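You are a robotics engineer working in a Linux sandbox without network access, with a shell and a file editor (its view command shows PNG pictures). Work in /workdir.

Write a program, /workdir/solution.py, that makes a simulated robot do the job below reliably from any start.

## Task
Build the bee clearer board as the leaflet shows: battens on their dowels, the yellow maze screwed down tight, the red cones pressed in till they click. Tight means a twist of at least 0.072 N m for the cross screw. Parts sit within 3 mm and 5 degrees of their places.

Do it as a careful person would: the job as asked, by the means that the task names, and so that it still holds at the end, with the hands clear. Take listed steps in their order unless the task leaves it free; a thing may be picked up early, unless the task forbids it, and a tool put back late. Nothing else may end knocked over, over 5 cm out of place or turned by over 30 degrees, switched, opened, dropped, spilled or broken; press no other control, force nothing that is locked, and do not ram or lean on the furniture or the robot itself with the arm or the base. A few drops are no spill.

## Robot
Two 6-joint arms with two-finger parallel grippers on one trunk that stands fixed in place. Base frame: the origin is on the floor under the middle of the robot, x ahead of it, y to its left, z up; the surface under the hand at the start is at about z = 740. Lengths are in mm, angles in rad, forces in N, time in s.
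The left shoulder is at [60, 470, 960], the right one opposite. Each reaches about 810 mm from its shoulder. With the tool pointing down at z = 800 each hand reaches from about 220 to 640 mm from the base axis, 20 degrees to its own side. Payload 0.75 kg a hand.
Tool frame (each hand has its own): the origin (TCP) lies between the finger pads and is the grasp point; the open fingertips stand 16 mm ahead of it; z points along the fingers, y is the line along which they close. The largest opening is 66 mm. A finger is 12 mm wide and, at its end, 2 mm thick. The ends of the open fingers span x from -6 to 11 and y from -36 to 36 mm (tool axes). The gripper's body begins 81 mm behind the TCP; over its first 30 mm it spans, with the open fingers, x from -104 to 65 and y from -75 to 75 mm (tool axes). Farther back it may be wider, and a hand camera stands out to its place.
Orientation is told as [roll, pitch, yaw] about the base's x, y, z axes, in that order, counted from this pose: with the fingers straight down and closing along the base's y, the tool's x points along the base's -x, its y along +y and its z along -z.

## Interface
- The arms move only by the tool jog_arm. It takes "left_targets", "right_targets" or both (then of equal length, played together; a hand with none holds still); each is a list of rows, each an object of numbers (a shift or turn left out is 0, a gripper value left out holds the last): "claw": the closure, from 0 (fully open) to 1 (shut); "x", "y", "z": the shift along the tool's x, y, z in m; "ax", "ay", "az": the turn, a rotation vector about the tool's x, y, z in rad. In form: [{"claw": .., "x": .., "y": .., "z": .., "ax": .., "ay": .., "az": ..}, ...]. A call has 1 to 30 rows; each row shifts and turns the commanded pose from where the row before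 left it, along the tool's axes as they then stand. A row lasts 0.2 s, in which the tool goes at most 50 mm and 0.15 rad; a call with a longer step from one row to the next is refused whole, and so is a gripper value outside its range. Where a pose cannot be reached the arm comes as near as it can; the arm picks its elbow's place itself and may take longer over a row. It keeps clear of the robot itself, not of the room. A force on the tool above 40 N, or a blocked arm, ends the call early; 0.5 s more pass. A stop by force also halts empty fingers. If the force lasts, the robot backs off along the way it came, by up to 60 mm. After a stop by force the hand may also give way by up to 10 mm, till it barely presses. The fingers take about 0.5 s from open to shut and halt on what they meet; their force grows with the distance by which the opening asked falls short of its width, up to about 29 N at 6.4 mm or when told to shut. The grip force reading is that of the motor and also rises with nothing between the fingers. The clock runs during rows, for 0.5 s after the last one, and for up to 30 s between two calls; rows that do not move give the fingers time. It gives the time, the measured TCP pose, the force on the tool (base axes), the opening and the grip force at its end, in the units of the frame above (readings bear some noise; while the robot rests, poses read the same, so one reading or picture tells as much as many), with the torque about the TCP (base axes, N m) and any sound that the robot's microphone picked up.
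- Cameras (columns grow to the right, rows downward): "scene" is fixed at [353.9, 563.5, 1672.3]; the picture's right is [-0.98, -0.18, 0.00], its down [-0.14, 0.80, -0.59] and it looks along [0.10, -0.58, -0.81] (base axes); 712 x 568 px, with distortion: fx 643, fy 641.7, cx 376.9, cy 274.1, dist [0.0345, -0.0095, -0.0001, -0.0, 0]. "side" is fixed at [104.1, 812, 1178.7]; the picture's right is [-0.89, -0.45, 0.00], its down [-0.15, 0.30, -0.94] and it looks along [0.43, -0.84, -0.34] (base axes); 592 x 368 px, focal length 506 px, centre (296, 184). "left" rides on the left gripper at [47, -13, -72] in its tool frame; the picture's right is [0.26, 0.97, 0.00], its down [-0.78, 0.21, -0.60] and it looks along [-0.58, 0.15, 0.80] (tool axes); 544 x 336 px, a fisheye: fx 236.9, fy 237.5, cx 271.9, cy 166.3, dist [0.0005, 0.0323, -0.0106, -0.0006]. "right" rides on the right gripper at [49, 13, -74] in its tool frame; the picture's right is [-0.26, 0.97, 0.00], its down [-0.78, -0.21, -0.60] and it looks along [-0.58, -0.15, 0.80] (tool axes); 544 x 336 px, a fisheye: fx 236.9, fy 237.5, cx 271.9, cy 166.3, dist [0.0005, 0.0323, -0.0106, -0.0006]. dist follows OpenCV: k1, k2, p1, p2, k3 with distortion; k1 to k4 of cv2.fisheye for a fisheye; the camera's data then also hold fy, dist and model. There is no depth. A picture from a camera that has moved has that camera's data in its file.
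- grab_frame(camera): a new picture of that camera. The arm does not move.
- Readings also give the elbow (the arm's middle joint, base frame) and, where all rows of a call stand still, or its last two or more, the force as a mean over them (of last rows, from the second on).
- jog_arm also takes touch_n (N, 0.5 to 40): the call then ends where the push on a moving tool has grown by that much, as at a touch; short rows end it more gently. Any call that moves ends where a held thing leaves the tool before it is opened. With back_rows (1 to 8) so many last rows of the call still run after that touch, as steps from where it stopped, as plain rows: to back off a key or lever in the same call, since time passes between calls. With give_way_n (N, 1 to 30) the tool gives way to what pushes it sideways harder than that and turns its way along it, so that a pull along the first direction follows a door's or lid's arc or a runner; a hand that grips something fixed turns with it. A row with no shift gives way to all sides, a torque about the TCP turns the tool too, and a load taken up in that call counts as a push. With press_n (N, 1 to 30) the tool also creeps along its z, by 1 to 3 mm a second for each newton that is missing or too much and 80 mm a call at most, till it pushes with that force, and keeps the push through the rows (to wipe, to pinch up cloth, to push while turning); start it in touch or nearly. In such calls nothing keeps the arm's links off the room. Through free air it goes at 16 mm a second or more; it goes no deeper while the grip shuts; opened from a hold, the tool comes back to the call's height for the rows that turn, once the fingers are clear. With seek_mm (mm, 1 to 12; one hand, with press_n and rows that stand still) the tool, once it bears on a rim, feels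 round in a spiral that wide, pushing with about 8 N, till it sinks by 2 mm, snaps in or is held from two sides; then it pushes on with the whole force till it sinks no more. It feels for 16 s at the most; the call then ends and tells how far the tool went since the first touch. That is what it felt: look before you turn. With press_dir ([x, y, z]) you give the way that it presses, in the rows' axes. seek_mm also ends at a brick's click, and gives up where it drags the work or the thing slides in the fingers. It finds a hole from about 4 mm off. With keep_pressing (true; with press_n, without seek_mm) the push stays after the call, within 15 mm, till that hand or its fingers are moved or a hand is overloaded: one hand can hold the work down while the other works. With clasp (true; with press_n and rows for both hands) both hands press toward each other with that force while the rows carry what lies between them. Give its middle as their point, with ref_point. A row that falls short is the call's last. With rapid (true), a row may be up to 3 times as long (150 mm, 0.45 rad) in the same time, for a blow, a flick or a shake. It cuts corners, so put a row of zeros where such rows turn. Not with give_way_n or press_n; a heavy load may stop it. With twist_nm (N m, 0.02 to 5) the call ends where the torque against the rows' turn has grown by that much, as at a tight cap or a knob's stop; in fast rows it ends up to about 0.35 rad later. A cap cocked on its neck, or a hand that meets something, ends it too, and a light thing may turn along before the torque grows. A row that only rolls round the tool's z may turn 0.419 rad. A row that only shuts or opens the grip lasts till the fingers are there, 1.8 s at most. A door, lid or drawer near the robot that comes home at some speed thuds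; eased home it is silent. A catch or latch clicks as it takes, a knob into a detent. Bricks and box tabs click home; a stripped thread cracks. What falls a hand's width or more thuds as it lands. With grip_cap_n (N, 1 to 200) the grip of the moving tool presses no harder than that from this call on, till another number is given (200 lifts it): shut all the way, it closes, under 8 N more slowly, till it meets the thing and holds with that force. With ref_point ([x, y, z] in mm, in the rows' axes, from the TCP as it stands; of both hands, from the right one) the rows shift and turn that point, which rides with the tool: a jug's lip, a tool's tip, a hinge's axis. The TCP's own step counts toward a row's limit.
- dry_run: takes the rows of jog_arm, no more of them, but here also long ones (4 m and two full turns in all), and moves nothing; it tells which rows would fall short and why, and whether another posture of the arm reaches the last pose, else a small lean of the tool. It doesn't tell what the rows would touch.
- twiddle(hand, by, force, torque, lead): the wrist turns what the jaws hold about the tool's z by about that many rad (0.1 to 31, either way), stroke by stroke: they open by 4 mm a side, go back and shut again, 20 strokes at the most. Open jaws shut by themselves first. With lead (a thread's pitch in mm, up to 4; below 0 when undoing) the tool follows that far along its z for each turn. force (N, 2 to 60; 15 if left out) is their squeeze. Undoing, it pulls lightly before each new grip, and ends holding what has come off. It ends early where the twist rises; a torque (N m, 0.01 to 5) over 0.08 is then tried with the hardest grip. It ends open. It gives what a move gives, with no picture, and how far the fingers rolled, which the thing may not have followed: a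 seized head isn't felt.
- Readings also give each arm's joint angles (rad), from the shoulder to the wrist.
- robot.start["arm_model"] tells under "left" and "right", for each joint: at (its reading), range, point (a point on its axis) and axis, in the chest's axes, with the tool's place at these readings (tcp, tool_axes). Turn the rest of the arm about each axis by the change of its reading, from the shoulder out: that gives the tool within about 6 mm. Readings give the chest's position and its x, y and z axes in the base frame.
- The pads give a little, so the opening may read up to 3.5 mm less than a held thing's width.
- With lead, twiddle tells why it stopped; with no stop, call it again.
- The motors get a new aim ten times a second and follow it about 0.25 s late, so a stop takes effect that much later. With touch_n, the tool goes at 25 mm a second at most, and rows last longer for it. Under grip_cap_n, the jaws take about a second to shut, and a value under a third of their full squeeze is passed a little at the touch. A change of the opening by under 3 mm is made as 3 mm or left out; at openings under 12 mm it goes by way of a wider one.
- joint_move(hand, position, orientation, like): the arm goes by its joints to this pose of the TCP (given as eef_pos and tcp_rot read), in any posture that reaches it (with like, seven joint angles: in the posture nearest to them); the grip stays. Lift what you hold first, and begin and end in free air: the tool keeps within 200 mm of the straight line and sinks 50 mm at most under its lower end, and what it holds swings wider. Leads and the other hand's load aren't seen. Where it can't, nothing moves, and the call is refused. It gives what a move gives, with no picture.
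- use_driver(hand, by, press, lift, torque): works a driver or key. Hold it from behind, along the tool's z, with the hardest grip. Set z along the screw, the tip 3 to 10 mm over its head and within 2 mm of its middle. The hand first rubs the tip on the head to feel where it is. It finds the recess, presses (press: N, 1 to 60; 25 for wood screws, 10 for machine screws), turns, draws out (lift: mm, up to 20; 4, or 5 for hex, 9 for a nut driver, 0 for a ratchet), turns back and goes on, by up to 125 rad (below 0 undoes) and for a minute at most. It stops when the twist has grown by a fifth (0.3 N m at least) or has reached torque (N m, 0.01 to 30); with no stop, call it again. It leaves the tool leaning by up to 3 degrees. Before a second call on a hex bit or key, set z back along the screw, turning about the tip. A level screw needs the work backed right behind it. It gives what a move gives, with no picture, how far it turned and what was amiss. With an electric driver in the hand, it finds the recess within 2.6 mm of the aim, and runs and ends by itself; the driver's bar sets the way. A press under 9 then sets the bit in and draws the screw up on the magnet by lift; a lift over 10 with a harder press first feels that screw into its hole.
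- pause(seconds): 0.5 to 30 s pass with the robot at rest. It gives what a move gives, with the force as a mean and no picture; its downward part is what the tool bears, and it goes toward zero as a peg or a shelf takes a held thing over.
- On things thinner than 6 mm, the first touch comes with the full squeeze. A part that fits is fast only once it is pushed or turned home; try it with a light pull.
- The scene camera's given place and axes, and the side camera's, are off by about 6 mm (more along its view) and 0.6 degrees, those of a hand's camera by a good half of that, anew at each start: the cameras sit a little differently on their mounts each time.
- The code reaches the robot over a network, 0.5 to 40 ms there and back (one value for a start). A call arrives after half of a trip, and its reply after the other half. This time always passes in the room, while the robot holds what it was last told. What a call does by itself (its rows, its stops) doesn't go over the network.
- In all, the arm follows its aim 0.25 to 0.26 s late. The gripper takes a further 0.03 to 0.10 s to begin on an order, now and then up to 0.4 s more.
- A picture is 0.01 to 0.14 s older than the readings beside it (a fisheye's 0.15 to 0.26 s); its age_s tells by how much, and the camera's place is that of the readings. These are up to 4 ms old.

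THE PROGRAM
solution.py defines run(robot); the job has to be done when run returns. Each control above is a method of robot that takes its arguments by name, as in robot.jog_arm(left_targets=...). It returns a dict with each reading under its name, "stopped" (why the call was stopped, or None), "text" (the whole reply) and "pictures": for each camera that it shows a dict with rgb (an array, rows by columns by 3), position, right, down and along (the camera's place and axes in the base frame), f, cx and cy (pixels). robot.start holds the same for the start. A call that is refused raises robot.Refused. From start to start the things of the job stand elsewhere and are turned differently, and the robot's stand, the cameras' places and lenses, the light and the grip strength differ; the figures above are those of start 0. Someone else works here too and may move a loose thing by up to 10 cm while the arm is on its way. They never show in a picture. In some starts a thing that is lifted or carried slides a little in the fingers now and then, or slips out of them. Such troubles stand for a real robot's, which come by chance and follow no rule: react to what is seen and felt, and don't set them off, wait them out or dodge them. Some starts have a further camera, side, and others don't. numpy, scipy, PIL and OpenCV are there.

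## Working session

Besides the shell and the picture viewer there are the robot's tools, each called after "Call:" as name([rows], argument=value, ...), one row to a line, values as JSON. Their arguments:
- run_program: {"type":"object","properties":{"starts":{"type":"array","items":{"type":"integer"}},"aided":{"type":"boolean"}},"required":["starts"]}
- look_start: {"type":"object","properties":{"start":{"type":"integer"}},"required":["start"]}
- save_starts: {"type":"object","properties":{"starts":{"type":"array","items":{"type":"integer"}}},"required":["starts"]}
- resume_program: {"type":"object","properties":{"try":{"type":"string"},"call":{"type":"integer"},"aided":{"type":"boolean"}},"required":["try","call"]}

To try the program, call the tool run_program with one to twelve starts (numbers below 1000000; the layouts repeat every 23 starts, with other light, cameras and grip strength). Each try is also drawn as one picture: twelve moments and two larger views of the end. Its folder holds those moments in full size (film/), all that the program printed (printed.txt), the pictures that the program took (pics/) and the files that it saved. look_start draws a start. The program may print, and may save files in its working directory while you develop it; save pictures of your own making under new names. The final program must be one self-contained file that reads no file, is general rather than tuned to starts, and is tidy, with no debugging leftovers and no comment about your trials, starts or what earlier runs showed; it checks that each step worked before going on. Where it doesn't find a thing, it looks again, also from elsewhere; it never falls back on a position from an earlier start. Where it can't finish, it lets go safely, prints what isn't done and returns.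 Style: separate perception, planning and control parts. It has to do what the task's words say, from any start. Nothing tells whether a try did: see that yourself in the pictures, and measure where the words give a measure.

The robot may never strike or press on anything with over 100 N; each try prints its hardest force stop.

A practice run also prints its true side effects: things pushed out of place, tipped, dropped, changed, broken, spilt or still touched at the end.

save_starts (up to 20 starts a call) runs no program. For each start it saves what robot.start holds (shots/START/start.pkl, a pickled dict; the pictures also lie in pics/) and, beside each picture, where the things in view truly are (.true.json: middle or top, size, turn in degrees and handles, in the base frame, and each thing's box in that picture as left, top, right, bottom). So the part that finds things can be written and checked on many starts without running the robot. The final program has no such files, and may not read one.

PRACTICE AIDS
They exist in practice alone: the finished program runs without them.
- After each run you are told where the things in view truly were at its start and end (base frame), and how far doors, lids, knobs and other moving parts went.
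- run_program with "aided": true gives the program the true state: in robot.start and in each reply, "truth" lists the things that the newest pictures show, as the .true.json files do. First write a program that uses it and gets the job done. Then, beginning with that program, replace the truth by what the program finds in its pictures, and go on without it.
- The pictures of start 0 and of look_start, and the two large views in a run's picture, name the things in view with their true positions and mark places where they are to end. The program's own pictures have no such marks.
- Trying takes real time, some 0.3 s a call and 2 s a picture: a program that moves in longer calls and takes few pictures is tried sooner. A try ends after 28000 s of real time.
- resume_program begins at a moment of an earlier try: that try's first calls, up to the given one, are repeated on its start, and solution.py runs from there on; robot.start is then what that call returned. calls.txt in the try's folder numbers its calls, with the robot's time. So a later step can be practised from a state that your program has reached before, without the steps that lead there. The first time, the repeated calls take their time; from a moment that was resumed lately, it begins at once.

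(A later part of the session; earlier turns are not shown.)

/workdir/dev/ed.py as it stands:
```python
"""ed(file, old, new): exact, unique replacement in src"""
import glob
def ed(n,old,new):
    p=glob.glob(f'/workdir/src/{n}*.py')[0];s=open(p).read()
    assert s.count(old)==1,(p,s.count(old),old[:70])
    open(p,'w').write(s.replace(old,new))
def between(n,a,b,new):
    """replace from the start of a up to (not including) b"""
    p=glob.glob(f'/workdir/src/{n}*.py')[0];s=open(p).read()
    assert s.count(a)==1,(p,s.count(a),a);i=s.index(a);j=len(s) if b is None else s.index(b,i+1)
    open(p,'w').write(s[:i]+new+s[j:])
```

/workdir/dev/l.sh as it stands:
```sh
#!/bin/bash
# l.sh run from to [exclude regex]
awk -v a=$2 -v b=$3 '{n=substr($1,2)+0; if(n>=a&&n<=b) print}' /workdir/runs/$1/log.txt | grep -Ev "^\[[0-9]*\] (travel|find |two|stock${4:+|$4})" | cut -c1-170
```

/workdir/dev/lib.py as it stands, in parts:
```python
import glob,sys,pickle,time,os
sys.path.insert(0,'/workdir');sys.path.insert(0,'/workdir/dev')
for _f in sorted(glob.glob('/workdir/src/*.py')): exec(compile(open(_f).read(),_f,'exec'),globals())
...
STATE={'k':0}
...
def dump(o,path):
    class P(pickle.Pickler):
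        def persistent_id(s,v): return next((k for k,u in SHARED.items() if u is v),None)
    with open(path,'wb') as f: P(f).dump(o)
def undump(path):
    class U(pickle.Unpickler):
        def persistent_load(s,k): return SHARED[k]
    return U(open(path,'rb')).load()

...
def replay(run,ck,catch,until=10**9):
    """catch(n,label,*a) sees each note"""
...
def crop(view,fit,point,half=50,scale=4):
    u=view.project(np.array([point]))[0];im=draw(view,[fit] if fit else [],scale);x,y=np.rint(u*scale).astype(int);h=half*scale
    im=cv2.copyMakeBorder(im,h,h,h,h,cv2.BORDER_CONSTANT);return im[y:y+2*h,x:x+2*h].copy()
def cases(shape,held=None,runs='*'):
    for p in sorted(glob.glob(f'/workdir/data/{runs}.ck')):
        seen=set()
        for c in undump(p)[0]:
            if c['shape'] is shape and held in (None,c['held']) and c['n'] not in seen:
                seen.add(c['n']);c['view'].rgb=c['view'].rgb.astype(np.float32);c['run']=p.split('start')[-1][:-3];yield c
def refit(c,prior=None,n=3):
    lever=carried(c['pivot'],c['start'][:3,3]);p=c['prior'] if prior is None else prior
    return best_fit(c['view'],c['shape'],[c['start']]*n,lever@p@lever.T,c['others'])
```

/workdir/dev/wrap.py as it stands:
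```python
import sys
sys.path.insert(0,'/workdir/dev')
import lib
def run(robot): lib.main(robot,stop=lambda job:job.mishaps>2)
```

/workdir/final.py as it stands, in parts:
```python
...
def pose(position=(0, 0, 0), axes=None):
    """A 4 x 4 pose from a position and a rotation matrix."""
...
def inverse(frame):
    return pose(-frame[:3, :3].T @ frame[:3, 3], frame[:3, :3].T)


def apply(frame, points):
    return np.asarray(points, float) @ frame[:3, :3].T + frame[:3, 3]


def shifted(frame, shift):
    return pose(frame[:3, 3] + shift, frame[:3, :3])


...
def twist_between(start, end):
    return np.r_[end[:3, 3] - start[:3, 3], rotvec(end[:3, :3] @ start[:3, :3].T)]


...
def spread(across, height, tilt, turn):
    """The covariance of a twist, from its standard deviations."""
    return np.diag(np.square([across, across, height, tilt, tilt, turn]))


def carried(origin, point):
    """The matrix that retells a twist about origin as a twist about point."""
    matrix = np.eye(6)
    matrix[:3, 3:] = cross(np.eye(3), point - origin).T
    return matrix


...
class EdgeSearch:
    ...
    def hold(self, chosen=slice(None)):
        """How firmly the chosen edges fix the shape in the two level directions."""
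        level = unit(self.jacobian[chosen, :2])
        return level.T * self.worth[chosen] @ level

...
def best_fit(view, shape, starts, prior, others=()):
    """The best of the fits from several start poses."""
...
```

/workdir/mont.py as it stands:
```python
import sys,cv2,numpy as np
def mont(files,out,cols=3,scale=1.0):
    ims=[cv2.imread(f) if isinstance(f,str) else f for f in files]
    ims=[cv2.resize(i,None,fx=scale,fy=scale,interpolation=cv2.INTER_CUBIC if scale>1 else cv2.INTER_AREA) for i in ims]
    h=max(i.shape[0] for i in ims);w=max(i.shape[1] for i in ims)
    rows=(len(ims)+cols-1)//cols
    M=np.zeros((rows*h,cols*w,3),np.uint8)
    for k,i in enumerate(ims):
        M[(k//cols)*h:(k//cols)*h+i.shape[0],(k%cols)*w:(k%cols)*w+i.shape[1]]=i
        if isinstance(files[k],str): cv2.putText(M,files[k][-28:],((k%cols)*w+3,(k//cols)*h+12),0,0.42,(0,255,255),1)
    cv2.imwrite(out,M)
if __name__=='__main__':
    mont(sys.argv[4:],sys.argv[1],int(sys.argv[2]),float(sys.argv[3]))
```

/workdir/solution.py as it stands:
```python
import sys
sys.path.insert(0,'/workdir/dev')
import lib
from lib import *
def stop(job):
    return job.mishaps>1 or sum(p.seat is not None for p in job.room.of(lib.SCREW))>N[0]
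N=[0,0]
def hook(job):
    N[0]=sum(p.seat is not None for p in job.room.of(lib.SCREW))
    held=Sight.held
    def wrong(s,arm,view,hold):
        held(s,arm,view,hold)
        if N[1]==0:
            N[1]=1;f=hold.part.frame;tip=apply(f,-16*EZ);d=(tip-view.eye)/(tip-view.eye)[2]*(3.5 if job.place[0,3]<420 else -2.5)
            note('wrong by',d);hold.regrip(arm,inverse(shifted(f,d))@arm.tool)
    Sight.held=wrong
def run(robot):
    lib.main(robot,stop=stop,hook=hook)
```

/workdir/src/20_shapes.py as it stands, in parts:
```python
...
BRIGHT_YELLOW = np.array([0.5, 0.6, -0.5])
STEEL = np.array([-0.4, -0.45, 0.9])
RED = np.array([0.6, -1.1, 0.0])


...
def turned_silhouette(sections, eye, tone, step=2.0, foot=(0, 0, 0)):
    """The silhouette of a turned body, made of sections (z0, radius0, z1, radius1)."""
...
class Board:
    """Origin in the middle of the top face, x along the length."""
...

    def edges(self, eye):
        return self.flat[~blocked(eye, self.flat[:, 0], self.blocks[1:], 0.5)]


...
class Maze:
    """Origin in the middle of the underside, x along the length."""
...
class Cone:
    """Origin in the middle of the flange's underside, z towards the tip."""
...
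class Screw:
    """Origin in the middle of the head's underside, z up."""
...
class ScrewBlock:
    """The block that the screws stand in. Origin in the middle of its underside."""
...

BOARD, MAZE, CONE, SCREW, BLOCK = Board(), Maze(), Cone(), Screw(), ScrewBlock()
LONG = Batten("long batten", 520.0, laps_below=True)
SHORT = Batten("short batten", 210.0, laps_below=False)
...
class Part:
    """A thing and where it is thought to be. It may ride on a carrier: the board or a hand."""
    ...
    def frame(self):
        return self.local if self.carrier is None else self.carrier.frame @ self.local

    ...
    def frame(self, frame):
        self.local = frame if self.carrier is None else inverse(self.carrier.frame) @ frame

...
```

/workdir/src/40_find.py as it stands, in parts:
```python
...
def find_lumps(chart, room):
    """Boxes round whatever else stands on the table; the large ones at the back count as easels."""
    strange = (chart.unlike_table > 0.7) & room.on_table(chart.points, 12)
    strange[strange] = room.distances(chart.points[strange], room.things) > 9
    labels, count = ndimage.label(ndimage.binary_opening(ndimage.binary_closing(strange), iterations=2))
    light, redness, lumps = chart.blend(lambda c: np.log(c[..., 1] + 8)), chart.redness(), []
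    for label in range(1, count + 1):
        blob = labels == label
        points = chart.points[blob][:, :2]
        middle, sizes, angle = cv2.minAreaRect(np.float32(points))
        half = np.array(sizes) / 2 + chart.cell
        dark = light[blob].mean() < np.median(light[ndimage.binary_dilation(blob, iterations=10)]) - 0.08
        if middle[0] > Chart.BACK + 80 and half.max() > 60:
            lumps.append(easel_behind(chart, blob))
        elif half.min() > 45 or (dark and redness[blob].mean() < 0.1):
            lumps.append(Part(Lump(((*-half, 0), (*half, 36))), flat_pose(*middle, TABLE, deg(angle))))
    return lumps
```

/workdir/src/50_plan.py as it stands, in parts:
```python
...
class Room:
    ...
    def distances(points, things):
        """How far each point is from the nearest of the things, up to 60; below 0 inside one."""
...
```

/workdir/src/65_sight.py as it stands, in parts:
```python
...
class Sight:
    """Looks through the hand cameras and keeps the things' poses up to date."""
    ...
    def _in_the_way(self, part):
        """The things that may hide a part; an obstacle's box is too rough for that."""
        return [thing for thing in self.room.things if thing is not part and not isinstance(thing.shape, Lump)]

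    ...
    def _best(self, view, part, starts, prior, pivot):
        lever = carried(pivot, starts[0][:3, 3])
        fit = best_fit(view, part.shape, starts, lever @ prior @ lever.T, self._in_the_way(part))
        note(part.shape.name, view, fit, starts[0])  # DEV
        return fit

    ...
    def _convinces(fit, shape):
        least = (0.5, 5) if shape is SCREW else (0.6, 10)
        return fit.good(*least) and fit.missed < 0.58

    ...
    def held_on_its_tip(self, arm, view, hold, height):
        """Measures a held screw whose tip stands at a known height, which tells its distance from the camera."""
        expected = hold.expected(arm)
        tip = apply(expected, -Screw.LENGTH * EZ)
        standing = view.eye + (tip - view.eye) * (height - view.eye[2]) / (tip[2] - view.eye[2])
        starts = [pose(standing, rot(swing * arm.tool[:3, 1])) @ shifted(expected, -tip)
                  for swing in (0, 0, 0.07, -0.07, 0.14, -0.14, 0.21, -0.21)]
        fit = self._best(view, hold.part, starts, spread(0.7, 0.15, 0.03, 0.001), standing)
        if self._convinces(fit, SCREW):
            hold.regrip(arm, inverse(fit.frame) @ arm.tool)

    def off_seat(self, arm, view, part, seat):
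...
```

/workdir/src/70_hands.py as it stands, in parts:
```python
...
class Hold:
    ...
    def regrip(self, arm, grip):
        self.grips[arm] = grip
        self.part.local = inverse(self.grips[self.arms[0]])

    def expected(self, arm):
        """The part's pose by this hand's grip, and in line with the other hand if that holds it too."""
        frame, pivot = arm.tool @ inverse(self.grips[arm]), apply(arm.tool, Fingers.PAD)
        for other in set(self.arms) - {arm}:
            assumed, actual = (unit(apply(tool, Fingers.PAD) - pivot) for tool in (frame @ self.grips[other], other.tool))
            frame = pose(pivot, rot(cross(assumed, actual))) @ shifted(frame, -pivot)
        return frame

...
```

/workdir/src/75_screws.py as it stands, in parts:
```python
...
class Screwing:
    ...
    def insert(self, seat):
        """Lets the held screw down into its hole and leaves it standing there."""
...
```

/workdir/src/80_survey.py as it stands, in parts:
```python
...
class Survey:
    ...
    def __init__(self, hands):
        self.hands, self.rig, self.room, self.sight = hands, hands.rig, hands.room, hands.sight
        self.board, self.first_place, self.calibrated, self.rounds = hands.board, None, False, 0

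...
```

```bash
cd /workdir && cat dev/collect.py && cat > dev/tc.py <<'E'
import sys;sys.path.insert(0,'/workdir/dev')
from lib import *
import lib,copy
out=[]
orig=Sight.held_on_its_tip
held=Sight.held
def spy(s,arm,view,hold,height):
    out.append(dict(view=view,expected=hold.expected(arm),tool=arm.tool,height=height,others=[Part(t.shape,t.frame) for t in s._in_the_way(hold.part) if not isinstance(t.shape,Lump)]))
    orig(s,arm,view,hold,height)
Sight.held_on_its_tip=spy
for run,ck in (('059_start54',252),('058_start56',286)):
    N=[0]
    def wrong(s,arm,view,hold):
        held(s,arm,view,hold)
        if N[0]==0:
            job=STATE['job'];N[0]=1;f=hold.part.frame;tip=apply(f,-16*EZ);d=(tip-view.eye)/(tip-view.eye)[2]*(3.5 if job.place[0,3]<420 else -2.5)
            hold.regrip(arm,inverse(shifted(f,d))@arm.tool)
    Sight.held=wrong
    try: replay(run,ck,lambda *a:None)
    except Exception as e: print('exc',e)
    print(run,len(out))
dump(out,'/workdir/data/tc.pk')
E
timeout 500 python dev/tc.py
```

```text
"""collect.py RUN CK: saves the part fits and the charts of a run, replayed with the present code"""
from lib import *
import lib,copy
cv2.setNumThreads(1)
run,ck=sys.argv[1],int(sys.argv[2]);out=[];charts=[]
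def small(v):
    v=copy.copy(v);v.rgb=v.rgb.astype(np.uint8);return v
old=Sight._fit
def _fit(s,view,part,start,prior,pivot):
    held=isinstance(part.carrier,Arm)
    out.append(dict(n=s.rig.robot.n,view=small(view),shape=part.shape,start=start,prior=prior,pivot=pivot,held=held,tool=part.carrier.tool if held else None,
        others=[Part(t.shape,t.frame) for t in s._in_the_way(part)]))
    return old(s,view,part,start,prior,pivot)
Sight._fit=_fit
def catch(n,l,*a):
    if l=='stock': charts.append(dict(n=n,views=[small(v) for v in a[0].views],things=[Part(t.shape,t.frame) for t in a[1].things],edges=(a[1].front,a[1].right)))
j=replay(run,ck,catch);print(run,j.rig.robot.n,len(out),len(charts))
os.makedirs('/workdir/data',exist_ok=True);dump((out,charts),f'/workdir/data/{run}.ck')
Mishap: the screw does not go into its hole.
059_start54 8
058_start56 10
```

```bash
cd /workdir && cat > dev/tc2.py <<'E'
import sys;sys.path.insert(0,'/workdir/dev')
from lib import *
import lib
C=undump('/workdir/data/tc.pk')
def edges_for(tone):
    def edges(s,eye):
        e=turned_silhouette(s.SECTIONS,eye,STEEL,0.8)
        e[e[:,0,2]>-0.01,3]=tone
        return e
    return edges
ims=[]
for name,tone in (('steel',STEEL),('mix',np.array([-0.5,-0.5,0.5])),('mix2',np.array([-0.5,-0.45,0.3]))):
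    Screw.edges=edges_for(tone)
    print(name)
    for k,c in enumerate(C):
        view,expected=c['view'],c['expected']
        tip=apply(expected,-16*EZ);standing=view.eye+(tip-view.eye)*(c['height']-view.eye[2])/(tip[2]-view.eye[2])
        starts=[pose(standing,rot(sw*c['tool'][:3,1]))@shifted(expected,-tip) for sw in (0,0,0.07,-0.07,.14,-.14,.21,-.21)]
        lever=carried(standing,starts[0][:3,3])
        f=best_fit(view,SCREW,starts,lever@spread(0.7,0.15,0.03,0.001)@lever.T,[])
        print(k,'%.2f %d w%.2f m%.2f'%(f.support,f.found,f.weakest,f.missed),apply(f.frame,-16*EZ)-standing,twist_between(starts[0],f.frame)[3:]*1e3)
        if k in (0,2,8,9): ims.append(crop(view,f,apply(f.frame,-6*EZ),32,6))
cv2.imwrite('v/a.png',np.vstack([np.hstack(ims[i:i+4]) for i in (0,4,8)]))
cs=[c for c in cases(SCREW)]
print(len(cs))
for name,tone in (('steel',STEEL),('mix',np.array([-0.5,-0.5,0.5])),('mix2',np.array([-0.5,-0.45,0.3]))):
    Screw.edges=edges_for(tone)
    for held in (True,False):
        fs=[(c,refit(c)) for c in cs if c['held']==held]
        print(name,held,len(fs),np.percentile([f.support for c,f in fs],[0,10,50,90]),np.percentile([f.missed for c,f in fs],[10,50,90,100]))
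        if not held: print(np.array([f.frame[2,3]-c['start'][2,3] for c,f in fs])[:40])
E
timeout 550 python dev/tc2.py
```

```text
steel
0 0.86 19 w0.68 m0.26 [-0.07  0.17 -0.01] [39.89 49.15  1.32]
1 0.88 21 w0.64 m0.30 [-0.2   0.15 -0.01] [32.05 53.2   0.39]
2 0.89 21 w0.66 m0.28 [-0.13  0.05 -0.  ] [27.87 57.08  0.58]
3 0.89 21 w0.66 m0.28 [-0.21  0.12 -0.01] [32.29 54.04  1.8 ]
4 0.89 21 w0.66 m0.28 [-0.18  0.11 -0.01] [32.8  53.47  1.11]
5 0.89 21 w0.66 m0.28 [-0.13  0.13 -0.01] [37.07 49.51  1.04]
6 0.89 21 w0.66 m0.28 [-0.08  0.16 -0.01] [39.35 46.91  1.63]
7 0.89 21 w0.66 m0.28 [-0.14  0.08 -0.01] [36.2  49.03  2.09]
8 0.97 22 w0.92 m0.04 [-0.81 -1.16  0.03] [-52.08  29.74   0.02]
9 0.96 22 w0.90 m0.06 [-0.37 -0.38 -0.  ] [-19.09  -5.46   0.  ]
mix
0 1.00 24 w0.94 m0.00 [0.06 0.1  0.  ] [-12.18 -35.91  -0.09]
1 1.00 25 w0.94 m0.00 [-0.07  0.07  0.01] [-15.39  -6.78  -0.  ]
2 1.00 24 w0.94 m0.00 [-0.   -0.03  0.01] [-19.23  -7.27  -0.  ]
3 1.00 24 w0.94 m0.00 [-0.08  0.04  0.01] [-11.13  -5.15  -0.  ]
4 1.00 24 w0.94 m0.00 [-0.03  0.04  0.01] [-10.29  -9.26  -0.  ]
5 1.00 24 w0.94 m0.00 [-0.01  0.07  0.01] [ -5.67 -12.75  -0.  ]
6 1.00 24 w0.94 m0.00 [0.04 0.09 0.01] [ -3.63 -14.55   0.  ]
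7 1.00 24 w0.94 m0.00 [-0.03  0.01  0.01] [ -7.15 -11.03  -0.  ]
8 0.98 22 w0.93 m0.03 [-0.81 -1.18  0.  ] [-43.23   1.16   0.02]
9 0.98 22 w0.93 m0.03 [-0.38 -0.37 -0.02] [ 20.   -21.92  -0.01]
mix2
0 1.00 24 w0.94 m0.00 [0.06 0.1  0.  ] [-12.17 -35.7   -0.09]
1 1.00 25 w0.94 m0.00 [-0.07  0.07  0.01] [-14.62  -6.17  -0.  ]
2 1.00 24 w0.94 m0.00 [-0.   -0.03  0.01] [-19.06  -6.79  -0.  ]
3 1.00 24 w0.94 m0.00 [-0.08  0.04  0.01] [-11.    -5.04  -0.  ]
4 1.00 24 w0.94 m0.00 [-0.03  0.04  0.01] [-9.34 -8.56  0.  ]
5 1.00 24 w0.94 m0.00 [-0.01  0.07  0.01] [ -5.38 -12.47   0.  ]
6 1.00 24 w0.94 m0.00 [0.04 0.09 0.01] [ -2.95 -14.19  -0.  ]
7 1.00 24 w0.94 m0.00 [-0.02  0.01  0.01] [ -6.98 -10.77  -0.  ]
8 0.98 21 w0.93 m0.04 [-0.8  -1.18 -0.01] [-37.19  -2.45   0.05]
9 0.98 22 w0.93 m0.03 [-0.38 -0.35 -0.02] [ 23.91 -23.32   0.08]Traceback (most recent call last):
  File "/workdir/dev/tc2.py", line 24, in <module>
    cs=[c for c in cases(SCREW)]
                   ~~~~~^^^^^^^
  File "/workdir/dev/lib.py", line 133, in cases
    if c['shape'] is shape and held in (None,c['held']) and c['n'] not in seen:
       ~^^^^^^^^^
TypeError: 'View' object is not subscriptable
```

```bash
cd /workdir && sed -i "s/def cases(shape,held=None,runs='\*')/def cases(shape,held=None,runs='05*')/" dev/lib.py && sed -i 's/^C=undump.*/C=undump("\/workdir\/data\/tc.pk")/' dev/tc2.py && timeout 550 python dev/tc2.py | tail -14
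```

```text
9 0.98 22 w0.93 m0.03 [-0.38 -0.35 -0.02] [ 23.91 -23.32   0.08]
68
steel True 18 [0.   0.06 0.15 0.98] [0.04 0.9  0.94 0.96]
steel False 50 [0.62 0.84 0.98 1.  ] [0.   0.03 0.21 0.45]
[ 0.9   1.12  1.39  0.31  0.6   0.81  0.3  -0.16  0.62  0.89  0.49  0.78  0.27  0.43  0.44  0.75  0.01  0.44  0.31  0.44 -0.37  0.11 -0.01  0.35 -0.07  0.07  0.48  0.58
  1.04  0.56  0.85  1.18  1.02  0.52  1.3   1.05 -0.16  0.08  0.32  0.65]
mix True 18 [0.   0.08 0.17 0.97] [0.05 0.89 0.93 0.96]
mix False 50 [0.   0.48 0.67 0.87] [0.22 0.47 0.72 1.  ]
[ 0.08 -0.16  0.53 -0.04  0.89  0.98 -0.47 -0.19 -0.38 -1.2  -1.34 -1.62 -1.09  0.37  0.22  0.96 -1.62 -1.49 -1.47 -1.49 -0.37 -0.36 -0.11 -0.16 -0.14 -0.3  -0.32 -0.2
  0.6  -1.45 -0.97 -0.85 -0.89  0.31  0.65  0.43 -0.71  0.   -1.83  0.04]
mix2 True 18 [0.   0.08 0.18 0.96] [0.05 0.89 0.93 0.96]
mix2 False 50 [0.   0.43 0.6  0.79] [0.37 0.55 0.77 1.  ]
[ 0.01 -0.29  0.42 -0.98  0.93  0.9  -0.47 -0.15 -1.22 -1.2  -1.28 -1.66 -1.26  0.37  0.21  0.98 -1.66 -1.57 -1.55 -1.53 -0.41 -0.61 -0.09 -0.43 -0.38 -0.22 -0.35 -0.28
  0.46 -1.5  -1.03 -0.91 -0.94  0.33  0.28  0.36 -0.73  0.   -1.86 -0.07]
```

View /workdir/v/a.png

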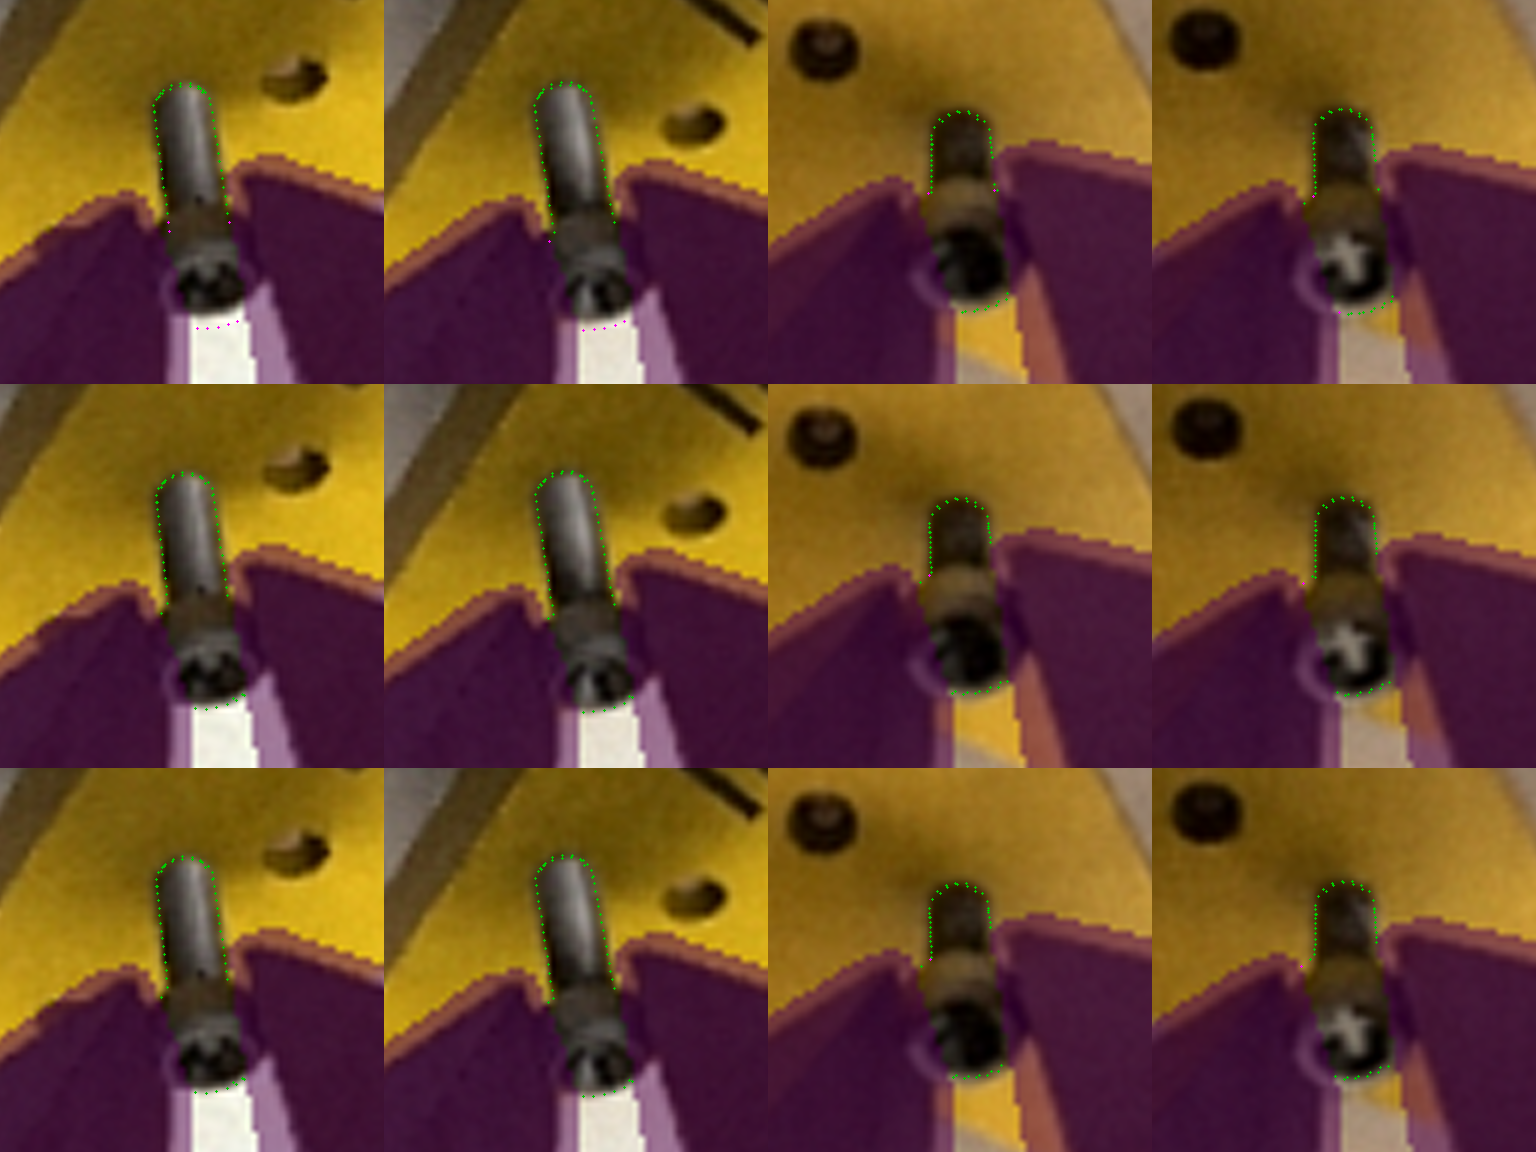

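```bash
cd /workdir && python - <<'E'
import sys;sys.path.insert(0,'/workdir/dev')
from ed import *
ed('20','''STEEL = np.array([-0.4, -0.45, 0.9])
''','''STEEL = np.array([-0.4, -0.45, 0.9])
SHADED_STEEL = np.array([-0.5, -0.5, 0.5])
''')
ed('20','''    def edges(self, eye):
        return turned_silhouette(self.SECTIONS, eye, STEEL, 0.8)
''','''    def __init__(self, head_tone):
        self.head_tone = head_tone

    def edges(self, eye):
        edges = turned_silhouette(self.SECTIONS, eye, STEEL, 0.8)
        edges[edges[:, 0, 2] > -0.01, 3] = self.head_tone
        return edges
''')
ed('20','''BOARD, MAZE, CONE, SCREW, BLOCK = Board(), Maze(), Cone(), Screw(), ScrewBlock()
''','''BOARD, MAZE, CONE, SCREW, BLOCK = Board(), Maze(), Cone(), Screw(STEEL), ScrewBlock()
HELD_SCREW = Screw(SHADED_STEEL)
''')
ed('65','''        fit = best_fit(view, part.shape, starts, lever @ prior @ lever.T, self._in_the_way(part))
''','''        if part.shape is SCREW and part.carrier in self.rig.arms.values():
            fit = best_fit(view, HELD_SCREW, starts, lever @ prior @ lever.T)
        else:
            fit = best_fit(view, part.shape, starts, lever @ prior @ lever.T, self._in_the_way(part))
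''')
ed('65','''        if self._convinces(fit, SCREW):
            hold.regrip(arm, inverse(fit.frame) @ arm.tool)
''','''        hold.regrip(arm, inverse(fit.frame if self._convinces(fit, SCREW) else starts[0]) @ arm.tool)
''')
ed('40','''    strange[strange] = room.distances(chart.points[strange], room.things) > 9
''','''    fitted = [thing for thing in room.things if thing.seat is not None]
    for things, margin in ((room.things, 9), (fitted, 22)):
        strange[strange] = room.distances(chart.points[strange], things) > margin
''')
E
grep -n "support < 0.88" -A8 src/65*
```

```text
94:        if fit.support < 0.88 or not self._convinces(fit, part.shape):
95-            slides = [axes @ (x * deviations[0], 0, z, 0, swing * deviations[4], 0)
96-                      for swing in (0, -7, 7) for z in (0, 4, -4) for x in (0, -4.5, 4.5, -9, 9)]
97-            starts = [nudged(expected, carried(pivot, expected[:3, 3]) @ slide) for slide in slides]
98-            other = self._best(view, part, starts, 5 * prior, pivot)
99-            if other.support > fit.support + 0.12 or other.support > 0.75 and not self._convinces(fit, part.shape):
100-                fit = other
101-        if self._convinces(fit, part.shape):
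102-            hold.regrip(arm, inverse(fit.frame) @ arm.tool)
```

Call:
resume_program(try="runs/055_start54", call=252)

```text
start 54: the program ran to its end; ended at 478 s after 46 calls; force stops 0; side effects: none; picture: runs/060_start54/film.png
truly, at the start (base frame, mm): clearer board middle [602.0, -91.0, 753.0], turned -87.0 degrees; long batten middle [395.0, -59.0, 749.0], turned -92.0 degrees; short batten middle [639.0, 233.0, 749.0], turned -1.0 degrees; long batten middle [447.0, -34.0, 749.0], turned -90.0 degrees; short batten middle [607.0, 273.0, 749.0], turned 0.0 degrees; escape maze middle [561.0, -416.0, 745.0], turned -3.0 degrees; escape cone middle [574.0, 334.0, 752.0], turned 128.0 degrees; escape cone middle [463.0, 347.0, 752.0], turned 142.0 degrees; escape cone middle [518.0, -549.0, 752.0], turned 170.0 degrees; escape cone middle [407.0, -518.0, 752.0], turned -115.0 degrees
truly, at the end (base frame, mm): clearer board middle [445.0, -9.0, 753.0], turned -90.0 degrees; long batten middle [540.0, -9.0, 758.0], turned -90.0 degrees; short batten middle [444.0, -258.0, 758.0], turned 180.0 degrees; long batten middle [349.0, -8.0, 758.0], turned -90.0 degrees; short batten middle [447.0, 241.0, 758.0], turned 0.0 degrees; escape maze middle [445.0, -8.0, 754.0], turned -90.0 degrees; escape cone middle [574.0, 334.0, 752.0], turned 128.0 degrees; escape cone middle [461.0, 344.0, 752.0], turned -178.0 degrees; escape cone middle [518.0, -549.0, 752.0], turned 170.0 degrees; escape cone middle [407.0, -518.0, 752.0], turned -115.0 degrees; cross screw middle [444.0, -79.0, 758.0], turned -118.0 degrees; wing nut middle [526.0, 685.0, 862.0], turned -30.0 degrees; scrap tray middle [595.0, 500.0, 751.0], turned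 -90.0 degrees; roof board middle [555.0, 735.0, 845.0], turned -30.0 degrees; nest board middle [555.0, 735.0, 829.0], turned -30.0 degrees; nest board middle [555.0, 735.0, 814.0], turned -30.0 degrees
stopped
```

```bash
cd /workdir && bash dev/l.sh 060_start54 250 400 | head -40; cp dev/wrap.py solution.py; cat dev/st.py
```

```text
[252] CK t=420 cpu=1 wall=0
[252] WORK right screw (722.2 -408.5 759.4)
[252] fit right 3.12 27.94
[254] screw block #1 1.00 74 w0.97 (1.2 0.7 0.9 -3.9 0.9 -0.8)
[257] reached (-0.3 0.0 -0.3 -7.3 -0.1 0.9)
[258] shut 7.70 33.10
[262] board #2 0.97 336 w0.95 (-0.0 -0.1 -0.2 -1.4 0.3 -0.2)
[262] maze #3 0.99 116 w0.95 (0.2 -0.4 -0.4 -0.0 1.2 3.2)
[262] screw #4 1.00 23 w0.94 (-0.6 -0.2 -0.2 -22.9 -21.3 -4.8)
[262] wrong by (2.2 -1.8 -2.5)
[264] board #5 0.97 329 w0.90 (-0.0 -0.0 0.1 -0.4 1.0 -0.0)
[264] maze #6 0.98 119 w0.94 (0.3 -0.4 -0.3 0.6 0.2 4.2)
[264] touch -2.54 (-2.4 -0.8 4.0)
[264] screw #7 1.00 25 w0.95 (-0.1 0.2 0.0 -15.3 -7.9 -0.0)
[272] peck (0.2 0.1 0.0) (-0.2 -0.9 -1.8)
[279] peck (-0.2 0.3 0.0) (-0.6 0.5 -1.4)
[283] peck (0.3 -0.3 0.0) (0.5 0.4 -0.1)
[286] board #8 0.97 327 w0.92 (-0.0 -0.0 -0.0 -0.1 -0.1 0.0)
[286] maze #9 0.98 116 w0.94 (0.3 -0.3 -0.3 0.7 -0.5 0.3)
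[286] screw #10 1.00 25 w0.95 (-0.0 0.0 0.0 -7.1 -7.6 -1.3)
[288] board #11 0.97 323 w0.90 (-0.0 -0.0 0.0 -0.2 0.9 -0.1)
[288] maze #12 1.00 117 w0.97 (0.3 -0.4 -0.3 1.1 -0.4 3.2)
[288] touch -0.01 (-2.3 -3.2 5.0)
[288] screw #13 1.00 23 w0.95 (-0.1 0.1 0.0 -7.1 -1.7 -0.0)
[293] peck (-0.1 -0.0 0.0) (-0.8 -0.6 -2.8)
[294] down -4.73 (1.8 3.4 -1.8)
[295] down -6.29 (-0.2 0.1 1.9)
[296] in #14
[298] CK t=478 cpu=4 wall=65
[298] END t=478 cpu=4 wall=65
"""st.py RUNPREFIX: one line of events per run"""
import sys,glob,re
for d in sorted(sum((glob.glob(f'/workdir/runs/{p}*/log.txt') for p in sys.argv[1:]),[])):
    out=[];last=None
    for l in open(d):
        m=re.match(r'\[(\d+)\] (\S+) ?(.*)',l)
        if not m: continue
        n,k,r=m.groups()
        if k=='WORK':
            name=''.join(w[0] for w in r.split('(')[0].split())
            if name!=last: out.append(f' |{name}@{n} ')
            last=name
        out.append({'down':'d','peck':'p','landed':'l','shift':'>','press':'.','stroke':'~' if 'torque grew' not in r else '!','stock':'S','rake':'R'}.get(k,''))
        if k=='MISHAP': out.append(f' [{n}:{r[:48]}] ')
        if k=='CRASH': out.append(f' [{n}:CRASH] ')
        if k=='END': out.append(f' END {n}')
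    s=re.sub(r'([~.p])\1{3,}',lambda m:m.group(1)+str(len(m.group(0))),''.join(out))
    print(d.split('/')[-2],s)
```

Call:
run_program(starts=[80,82,83,84,86,87,89,91])

```text
start 80: the program ran to its end; ended at 1306 s after 771 calls; force stops 0; side effects: none; picture: runs/061_start80/film.png
truly, at the start (base frame, mm): clearer board middle [566.0, -145.0, 753.0], turned -92.0 degrees; long batten middle [358.0, -225.0, 749.0], turned 90.0 degrees; short batten middle [645.0, 249.0, 749.0], turned 178.0 degrees; long batten middle [405.0, -137.0, 749.0], turned -92.0 degrees; short batten middle [682.0, 161.0, 749.0], turned 9.0 degrees; escape maze middle [547.0, -484.0, 745.0], turned -3.0 degrees; escape cone middle [439.0, 253.0, 752.0], turned 139.0 degrees; escape cone middle [353.0, 365.0, 752.0], turned -152.0 degrees; escape cone middle [417.0, -445.0, 752.0], turned 14.0 degrees; escape cone middle [404.0, -532.0, 752.0], turned -48.0 degrees; stubby screwdriver middle [510.0, -570.0, 756.0], turned 3.0 degrees; leaflet middle [822.0, -202.0, 873.0], turned -93.0 degrees
truly, at the end (base frame, mm): clearer board middle [389.0, -103.0, 753.0], turned -91.0 degrees; long batten middle [484.0, -105.0, 758.0], turned 89.0 degrees; short batten middle [383.0, -352.0, 758.0], turned -1.0 degrees; long batten middle [294.0, -100.0, 758.0], turned -91.0 degrees; short batten middle [395.0, 148.0, 758.0], turned -1.0 degrees; escape maze middle [389.0, -103.0, 754.0], turned 89.0 degrees; escape cone middle [431.0, 66.0, 769.0], turned -23.0 degrees; escape cone middle [355.0, 68.0, 769.0], turned -100.0 degrees; escape cone middle [423.0, -273.0, 769.0], turned -97.0 degrees; escape cone middle [347.0, -272.0, 769.0], turned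 59.0 degrees; cross screw middle [387.0, -173.0, 753.0], turned -5.0 degrees; cross screw middle [391.0, -33.0, 753.0], turned -88.0 degrees; wing nut middle [476.0, 635.0, 862.0], turned -30.0 degrees; scrap tray middle [545.0, 450.0, 751.0], turned -90.0 degrees; stubby screwdriver middle [510.0, -570.0, 756.0], turned 3.0 degrees; roof board middle [505.0, 685.0, 845.0], turned -30.0 degrees
The board is built.

start 82: the program ran to its end; ended at 1267 s after 738 calls; force stops 0; side effects: none; picture: runs/061_start82/film.png
truly, at the start (base frame, mm): clearer board middle [575.0, -118.0, 753.0], turned -89.0 degrees; long batten middle [365.0, -18.0, 749.0], turned -90.0 degrees; short batten middle [553.0, 179.0, 749.0], turned -1.0 degrees; long batten middle [413.0, -89.0, 749.0], turned 89.0 degrees; short batten middle [526.0, 234.0, 749.0], turned 2.0 degrees; escape maze middle [557.0, -454.0, 745.0], turned -8.0 degrees; escape cone middle [684.0, 280.0, 752.0], turned -101.0 degrees; escape cone middle [430.0, 322.0, 752.0], turned 148.0 degrees; escape cone middle [367.0, -511.0, 752.0], turned -47.0 degrees; escape cone middle [400.0, -386.0, 752.0], turned -18.0 degrees; cross screw middle [667.0, -458.0, 754.0], turned -90.0 degrees; stubby screwdriver middle [495.0, -550.0, 756.0], turned 31.0 degrees
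truly, at the end (base frame, mm): clearer board middle [398.0, -105.0, 753.0], turned -90.0 degrees; long batten middle [493.0, -105.0, 758.0], turned -90.0 degrees; short batten middle [399.0, -355.0, 758.0], turned -180.0 degrees; long batten middle [303.0, -106.0, 758.0], turned 90.0 degrees; short batten middle [397.0, 145.0, 758.0], turned 0.0 degrees; escape maze middle [398.0, -106.0, 754.0], turned 90.0 degrees; escape cone middle [359.0, 64.0, 769.0], turned -72.0 degrees; escape cone middle [435.0, 65.0, 769.0], turned 43.0 degrees; escape cone middle [361.0, -276.0, 769.0], turned 81.0 degrees; escape cone middle [437.0, -275.0, 769.0], turned -18.0 degrees; cross screw middle [398.0, -175.0, 753.0], turned 34.0 degrees; cross screw middle [398.0, -35.0, 753.0], turned -73.0 degrees; stubby screwdriver middle [495.0, -550.0, 756.0], turned 31.0 degrees; scrap tray middle [545.0, 450.0, 751.0], turned -90.0 degrees
The board is built.

start 83: the program ran to its end; ended at 1313 s after 771 calls; force stops 0; side effects: none; picture: runs/061_start83/film.png
truly, at the start (base frame, mm): clearer board middle [547.0, -130.0, 753.0], turned -89.0 degrees; long batten middle [297.0, -135.0, 749.0], turned -90.0 degrees; short batten middle [531.0, 207.0, 749.0], turned 2.0 degrees; long batten middle [359.0, -81.0, 749.0], turned -94.0 degrees; short batten middle [529.0, 335.0, 749.0], turned 165.0 degrees; escape maze middle [512.0, -453.0, 745.0], turned 1.0 degrees; escape cone middle [369.0, 309.0, 752.0], turned 135.0 degrees; escape cone middle [277.0, 189.0, 752.0], turned -138.0 degrees; escape cone middle [541.0, -565.0, 752.0], turned -79.0 degrees; escape cone middle [358.0, -461.0, 752.0], turned -67.0 degrees; stubby screwdriver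 middle [443.0, -532.0, 756.0], turned -16.0 degrees; leaflet middle [778.0, -269.0, 873.0], turned -91.0 degrees
truly, at the end (base frame, mm): clearer board middle [386.0, -124.0, 753.0], turned -90.0 degrees; long batten middle [481.0, -124.0, 758.0], turned -90.0 degrees; short batten middle [386.0, 126.0, 758.0], turned 0.0 degrees; long batten middle [291.0, -124.0, 758.0], turned -90.0 degrees; short batten middle [386.0, -374.0, 758.0], turned 0.0 degrees; escape maze middle [386.0, -125.0, 754.0], turned 91.0 degrees; escape cone middle [424.0, 46.0, 769.0], turned 177.0 degrees; escape cone middle [348.0, 46.0, 769.0], turned 137.0 degrees; escape cone middle [348.0, -294.0, 769.0], turned -6.0 degrees; escape cone middle [424.0, -294.0, 769.0], turned 175.0 degrees; cross screw middle [386.0, -194.0, 753.0], turned -103.0 degrees; cross screw middle [386.0, -54.0, 753.0], turned -132.0 degrees; wing nut middle [426.0, 635.0, 862.0], turned -30.0 degrees; stubby screwdriver middle [443.0, -532.0, 756.0], turned -16.0 degrees; scrap tray middle [495.0, 450.0, 751.0], turned -90.0 degrees; roof board middle [455.0, 685.0, 845.0], turned -30.0 degrees
The board is built.

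start 84: the program ran to its end; ended at 1376 s after 822 calls; force stops 0; side effects: none; picture: runs/061_start84/film.png
truly, at the start (base frame, mm): clearer board middle [634.0, -95.0, 753.0], turned -91.0 degrees; long batten middle [391.0, -50.0, 749.0], turned -94.0 degrees; short batten middle [645.0, 315.0, 749.0], turned 8.0 degrees; long batten middle [450.0, -85.0, 749.0], turned -90.0 degrees; short batten middle [625.0, 199.0, 749.0], turned 2.0 degrees; escape maze middle [507.0, -415.0, 745.0], turned -10.0 degrees; escape cone middle [421.0, 304.0, 752.0], turned 156.0 degrees; escape cone middle [398.0, 383.0, 752.0], turned -74.0 degrees; escape cone middle [378.0, -457.0, 752.0], turned 44.0 degrees; escape cone middle [488.0, -541.0, 752.0], turned -114.0 degrees; stubby screwdriver middle [584.0, -509.0, 756.0], turned 14.0 degrees
truly, at the end (base frame, mm): clearer board middle [434.0, -4.0, 753.0], turned -91.0 degrees; long batten middle [529.0, -4.0, 758.0], turned -91.0 degrees; short batten middle [432.0, -253.0, 758.0], turned 179.0 degrees; long batten middle [339.0, -3.0, 758.0], turned -91.0 degrees; short batten middle [436.0, 246.0, 758.0], turned -1.0 degrees; escape maze middle [434.0, -4.0, 754.0], turned -91.0 degrees; escape cone middle [474.0, 166.0, 769.0], turned 114.0 degrees; escape cone middle [398.0, 167.0, 769.0], turned 46.0 degrees; escape cone middle [470.0, -174.0, 769.0], turned 39.0 degrees; escape cone middle [394.0, -173.0, 769.0], turned 76.0 degrees; cross screw middle [433.0, -74.0, 753.0], turned 8.0 degrees; cross screw middle [435.0, 66.0, 753.0], turned 32.0 degrees; stubby screwdriver middle [584.0, -509.0, 756.0], turned 14.0 degrees; wing nut middle [526.0, 685.0, 862.0],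 turned -30.0 degrees; scrap tray middle [595.0, 500.0, 751.0], turned -90.0 degrees; roof board middle [555.0, 735.0, 845.0], turned -30.0 degrees
The board is built.

start 86: the program ran to its end; ended at 538 s after 292 calls; force stops 0; side effects: none; picture: runs/061_start86/film.png
truly, at the start (base frame, mm): clearer board middle [610.0, -84.0, 753.0], turned -93.0 degrees; long batten middle [404.0, -16.0, 749.0], turned -88.0 degrees; short batten middle [563.0, 226.0, 749.0], turned -4.0 degrees; long batten middle [450.0, -85.0, 749.0], turned -90.0 degrees; short batten middle [627.0, 282.0, 749.0], turned -3.0 degrees; escape maze middle [543.0, -413.0, 745.0], turned 5.0 degrees; escape cone middle [491.0, 373.0, 752.0], turned 104.0 degrees; escape cone middle [609.0, 355.0, 752.0], turned 16.0 degrees; escape cone middle [404.0, -397.0, 752.0], turned -156.0 degrees; escape cone middle [406.0, -476.0, 752.0], turned -155.0 degrees; stubby screwdriver middle [524.0, -507.0, 756.0], turned -17.0 degrees
truly, at the end (base frame, mm): clearer board middle [442.0, -8.0, 753.0], turned -90.0 degrees; long batten middle [537.0, -8.0, 758.0], turned -90.0 degrees; short batten middle [427.0, 397.0, 749.0], turned 90.0 degrees; long batten middle [347.0, -8.0, 758.0], turned -90.0 degrees; short batten middle [627.0, 282.0, 749.0], turned -3.0 degrees; escape maze middle [543.0, -413.0, 745.0], turned 5.0 degrees; escape cone middle [491.0, 373.0, 752.0], turned 104.0 degrees; escape cone middle [609.0, 355.0, 752.0], turned 16.0 degrees; escape cone middle [404.0, -397.0, 752.0], turned -156.0 degrees; escape cone middle [406.0, -476.0, 752.0], turned -155.0 degrees; scrap tray middle [595.0, 500.0, 751.0], turned -90.0 degrees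; stubby screwdriver middle [524.0, -507.0, 756.0], turned -17.0 degrees; wing nut middle [526.0, 685.0, 862.0], turned -30.0 degrees; roof board middle [555.0, 735.0, 845.0], turned -30.0 degrees; nest board middle [555.0, 735.0, 829.0], turned -30.0 degrees; nest board middle [555.0, 735.0, 814.0], turned -30.0 degrees
Mishap: the board is not seen where it was.
Mishap: no long batten can be taken where it lies.
Mishap: the short batten does not go between the long ones.
stopped

start 87: the program ran to its end; ended at 1524 s after 902 calls; force stops 0; side effects: none; picture: runs/061_start87/film.png
truly, at the start (base frame, mm): clearer board middle [591.0, -100.0, 753.0], turned -90.0 degrees; long batten middle [393.0, -90.0, 749.0], turned -92.0 degrees; short batten middle [482.0, 221.0, 749.0], turned -179.0 degrees; long batten middle [446.0, -105.0, 749.0], turned -91.0 degrees; short batten middle [683.0, 296.0, 749.0], turned 18.0 degrees; escape maze middle [543.0, -426.0, 745.0], turned -6.0 degrees; escape cone middle [519.0, 359.0, 752.0], turned -133.0 degrees; escape cone middle [433.0, 312.0, 752.0], turned -42.0 degrees; escape cone middle [411.0, -408.0, 752.0], turned -151.0 degrees; escape cone middle [390.0, -480.0, 752.0], turned 88.0 degrees
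truly, at the end (base frame, mm): clearer board middle [436.0, -11.0, 753.0], turned -89.0 degrees; long batten middle [532.0, -9.0, 758.0], turned -89.0 degrees; short batten middle [434.0, 239.0, 758.0], turned -179.0 degrees; long batten middle [341.0, -12.0, 758.0], turned -89.0 degrees; short batten middle [439.0, -261.0, 758.0], turned -179.0 degrees; escape maze middle [436.0, -11.0, 754.0], turned 91.0 degrees; escape cone middle [396.0, 159.0, 769.0], turned -85.0 degrees; escape cone middle [472.0, 160.0, 769.0], turned 33.0 degrees; escape cone middle [400.0, -181.0, 769.0], turned 51.0 degrees; escape cone middle [476.0, -180.0, 769.0], turned 38.0 degrees; cross screw middle [437.0, -81.0, 753.0], turned 151.0 degrees; cross screw middle [435.0, 59.0, 753.0], turned -47.0 degrees; wing nut middle [526.0, 685.0, 862.0], turned -30.0 degrees; scrap tray middle [595.0, 500.0, 751.0], turned -90.0 degrees; stubby screwdriver middle [667.0, -513.0, 756.0], turned -5.0 degrees; roof board middle [555.0, 735.0, 845.0], turned -30.0 degrees
Mishap: the short batten does not sit on its seat.
The board is built.

start 89: the program ran to its end; ended at 1359 s after 793 calls; force stops 0; side effects: none; picture: runs/061_start89/film.png
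truly, at the start (base frame, mm): clearer board middle [636.0, -79.0, 753.0], turned -92.0 degrees; long batten middle [391.0, -107.0, 749.0], turned -87.0 degrees; short batten middle [614.0, 237.0, 749.0], turned 7.0 degrees; long batten middle [458.0, 31.0, 749.0], turned -90.0 degrees; short batten middle [630.0, 374.0, 749.0], turned 20.0 degrees; escape maze middle [601.0, -420.0, 745.0], turned 1.0 degrees; escape cone middle [395.0, 263.0, 752.0], turned 74.0 degrees; escape cone middle [439.0, 425.0, 752.0], turned -96.0 degrees; escape cone middle [431.0, -439.0, 752.0], turned -31.0 degrees; escape cone middle [435.0, -526.0, 752.0], turned -97.0 degrees
truly, at the end (base frame, mm): clearer board middle [438.0, -26.0, 753.0], turned -92.0 degrees; long batten middle [533.0, -29.0, 758.0], turned -92.0 degrees; short batten middle [447.0, 224.0, 758.0], turned -2.0 degrees; long batten middle [343.0, -23.0, 758.0], turned -92.0 degrees; short batten middle [429.0, -276.0, 758.0], turned 178.0 degrees; escape maze middle [438.0, -26.0, 754.0], turned 88.0 degrees; escape cone middle [406.0, 145.0, 769.0], turned -12.0 degrees; escape cone middle [482.0, 142.0, 769.0], turned -26.0 degrees; escape cone middle [470.0, -197.0, 769.0], turned 77.0 degrees; escape cone middle [394.0, -195.0, 769.0], turned -14.0 degrees; cross screw middle [436.0, -96.0, 753.0], turned -151.0 degrees; cross screw middle [441.0, 44.0, 753.0], turned -49.0 degrees; scrap tray middle [595.0, 500.0, 751.0], turned -90.0 degrees; stubby screwdriver middle [633.0, -493.0, 756.0], turned -1.0 degrees; roof board middle [555.0, 735.0, 845.0], turned -30.0 degrees; moldy nest board middle [555.0, 735.0, 799.0], turned -30.0 degrees
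The board is built.

start 91: the program ran to its end; ended at 1354 s after 800 calls; force stops 0; side effects: none; picture: runs/061_start91/film.png
truly, at the start (base frame, mm): clearer board middle [571.0, -150.0, 753.0], turned -89.0 degrees; long batten middle [360.0, -132.0, 749.0], turned -91.0 degrees; short batten middle [653.0, 334.0, 749.0], turned -167.0 degrees; long batten middle [416.0, -82.0, 749.0], turned -93.0 degrees; short batten middle [704.0, 208.0, 749.0], turned -22.0 degrees; escape maze middle [537.0, -474.0, 745.0], turned 9.0 degrees; escape cone middle [360.0, 281.0, 752.0], turned 153.0 degrees; escape cone middle [455.0, 251.0, 752.0], turned 107.0 degrees; escape cone middle [432.0, -588.0, 752.0], turned 143.0 degrees; escape cone middle [346.0, -512.0, 752.0], turned 168.0 degrees; stubby screwdriver middle [601.0, -549.0, 756.0], turned 0.0 degrees
truly, at the end (base frame, mm): clearer board middle [388.0, -113.0, 753.0], turned -90.0 degrees; long batten middle [483.0, -114.0, 758.0], turned -90.0 degrees; short batten middle [387.0, -363.0, 758.0], turned 0.0 degrees; long batten middle [293.0, -112.0, 758.0], turned -90.0 degrees; short batten middle [389.0, 137.0, 758.0], turned 0.0 degrees; escape maze middle [388.0, -113.0, 754.0], turned 90.0 degrees; escape cone middle [351.0, 57.0, 769.0], turned 127.0 degrees; escape cone middle [427.0, 57.0, 769.0], turned -129.0 degrees; escape cone middle [425.0, -283.0, 769.0], turned 54.0 degrees; escape cone middle [349.0, -283.0, 769.0], turned 79.0 degrees; cross screw middle [388.0, -183.0, 753.0], turned -54.0 degrees; cross screw middle [389.0, -43.0, 753.0], turned -128.0 degrees; wing nut middle [476.0, 635.0, 862.0], turned -30.0 degrees; scrap tray middle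 [545.0, 450.0, 751.0], turned -90.0 degrees; roof board middle [505.0, 685.0, 845.0], turned -30.0 degrees; nest board middle [505.0, 685.0, 829.0], turned -30.0 degrees
Mishap: the short batten is not seen where it was.
The board is built.
```

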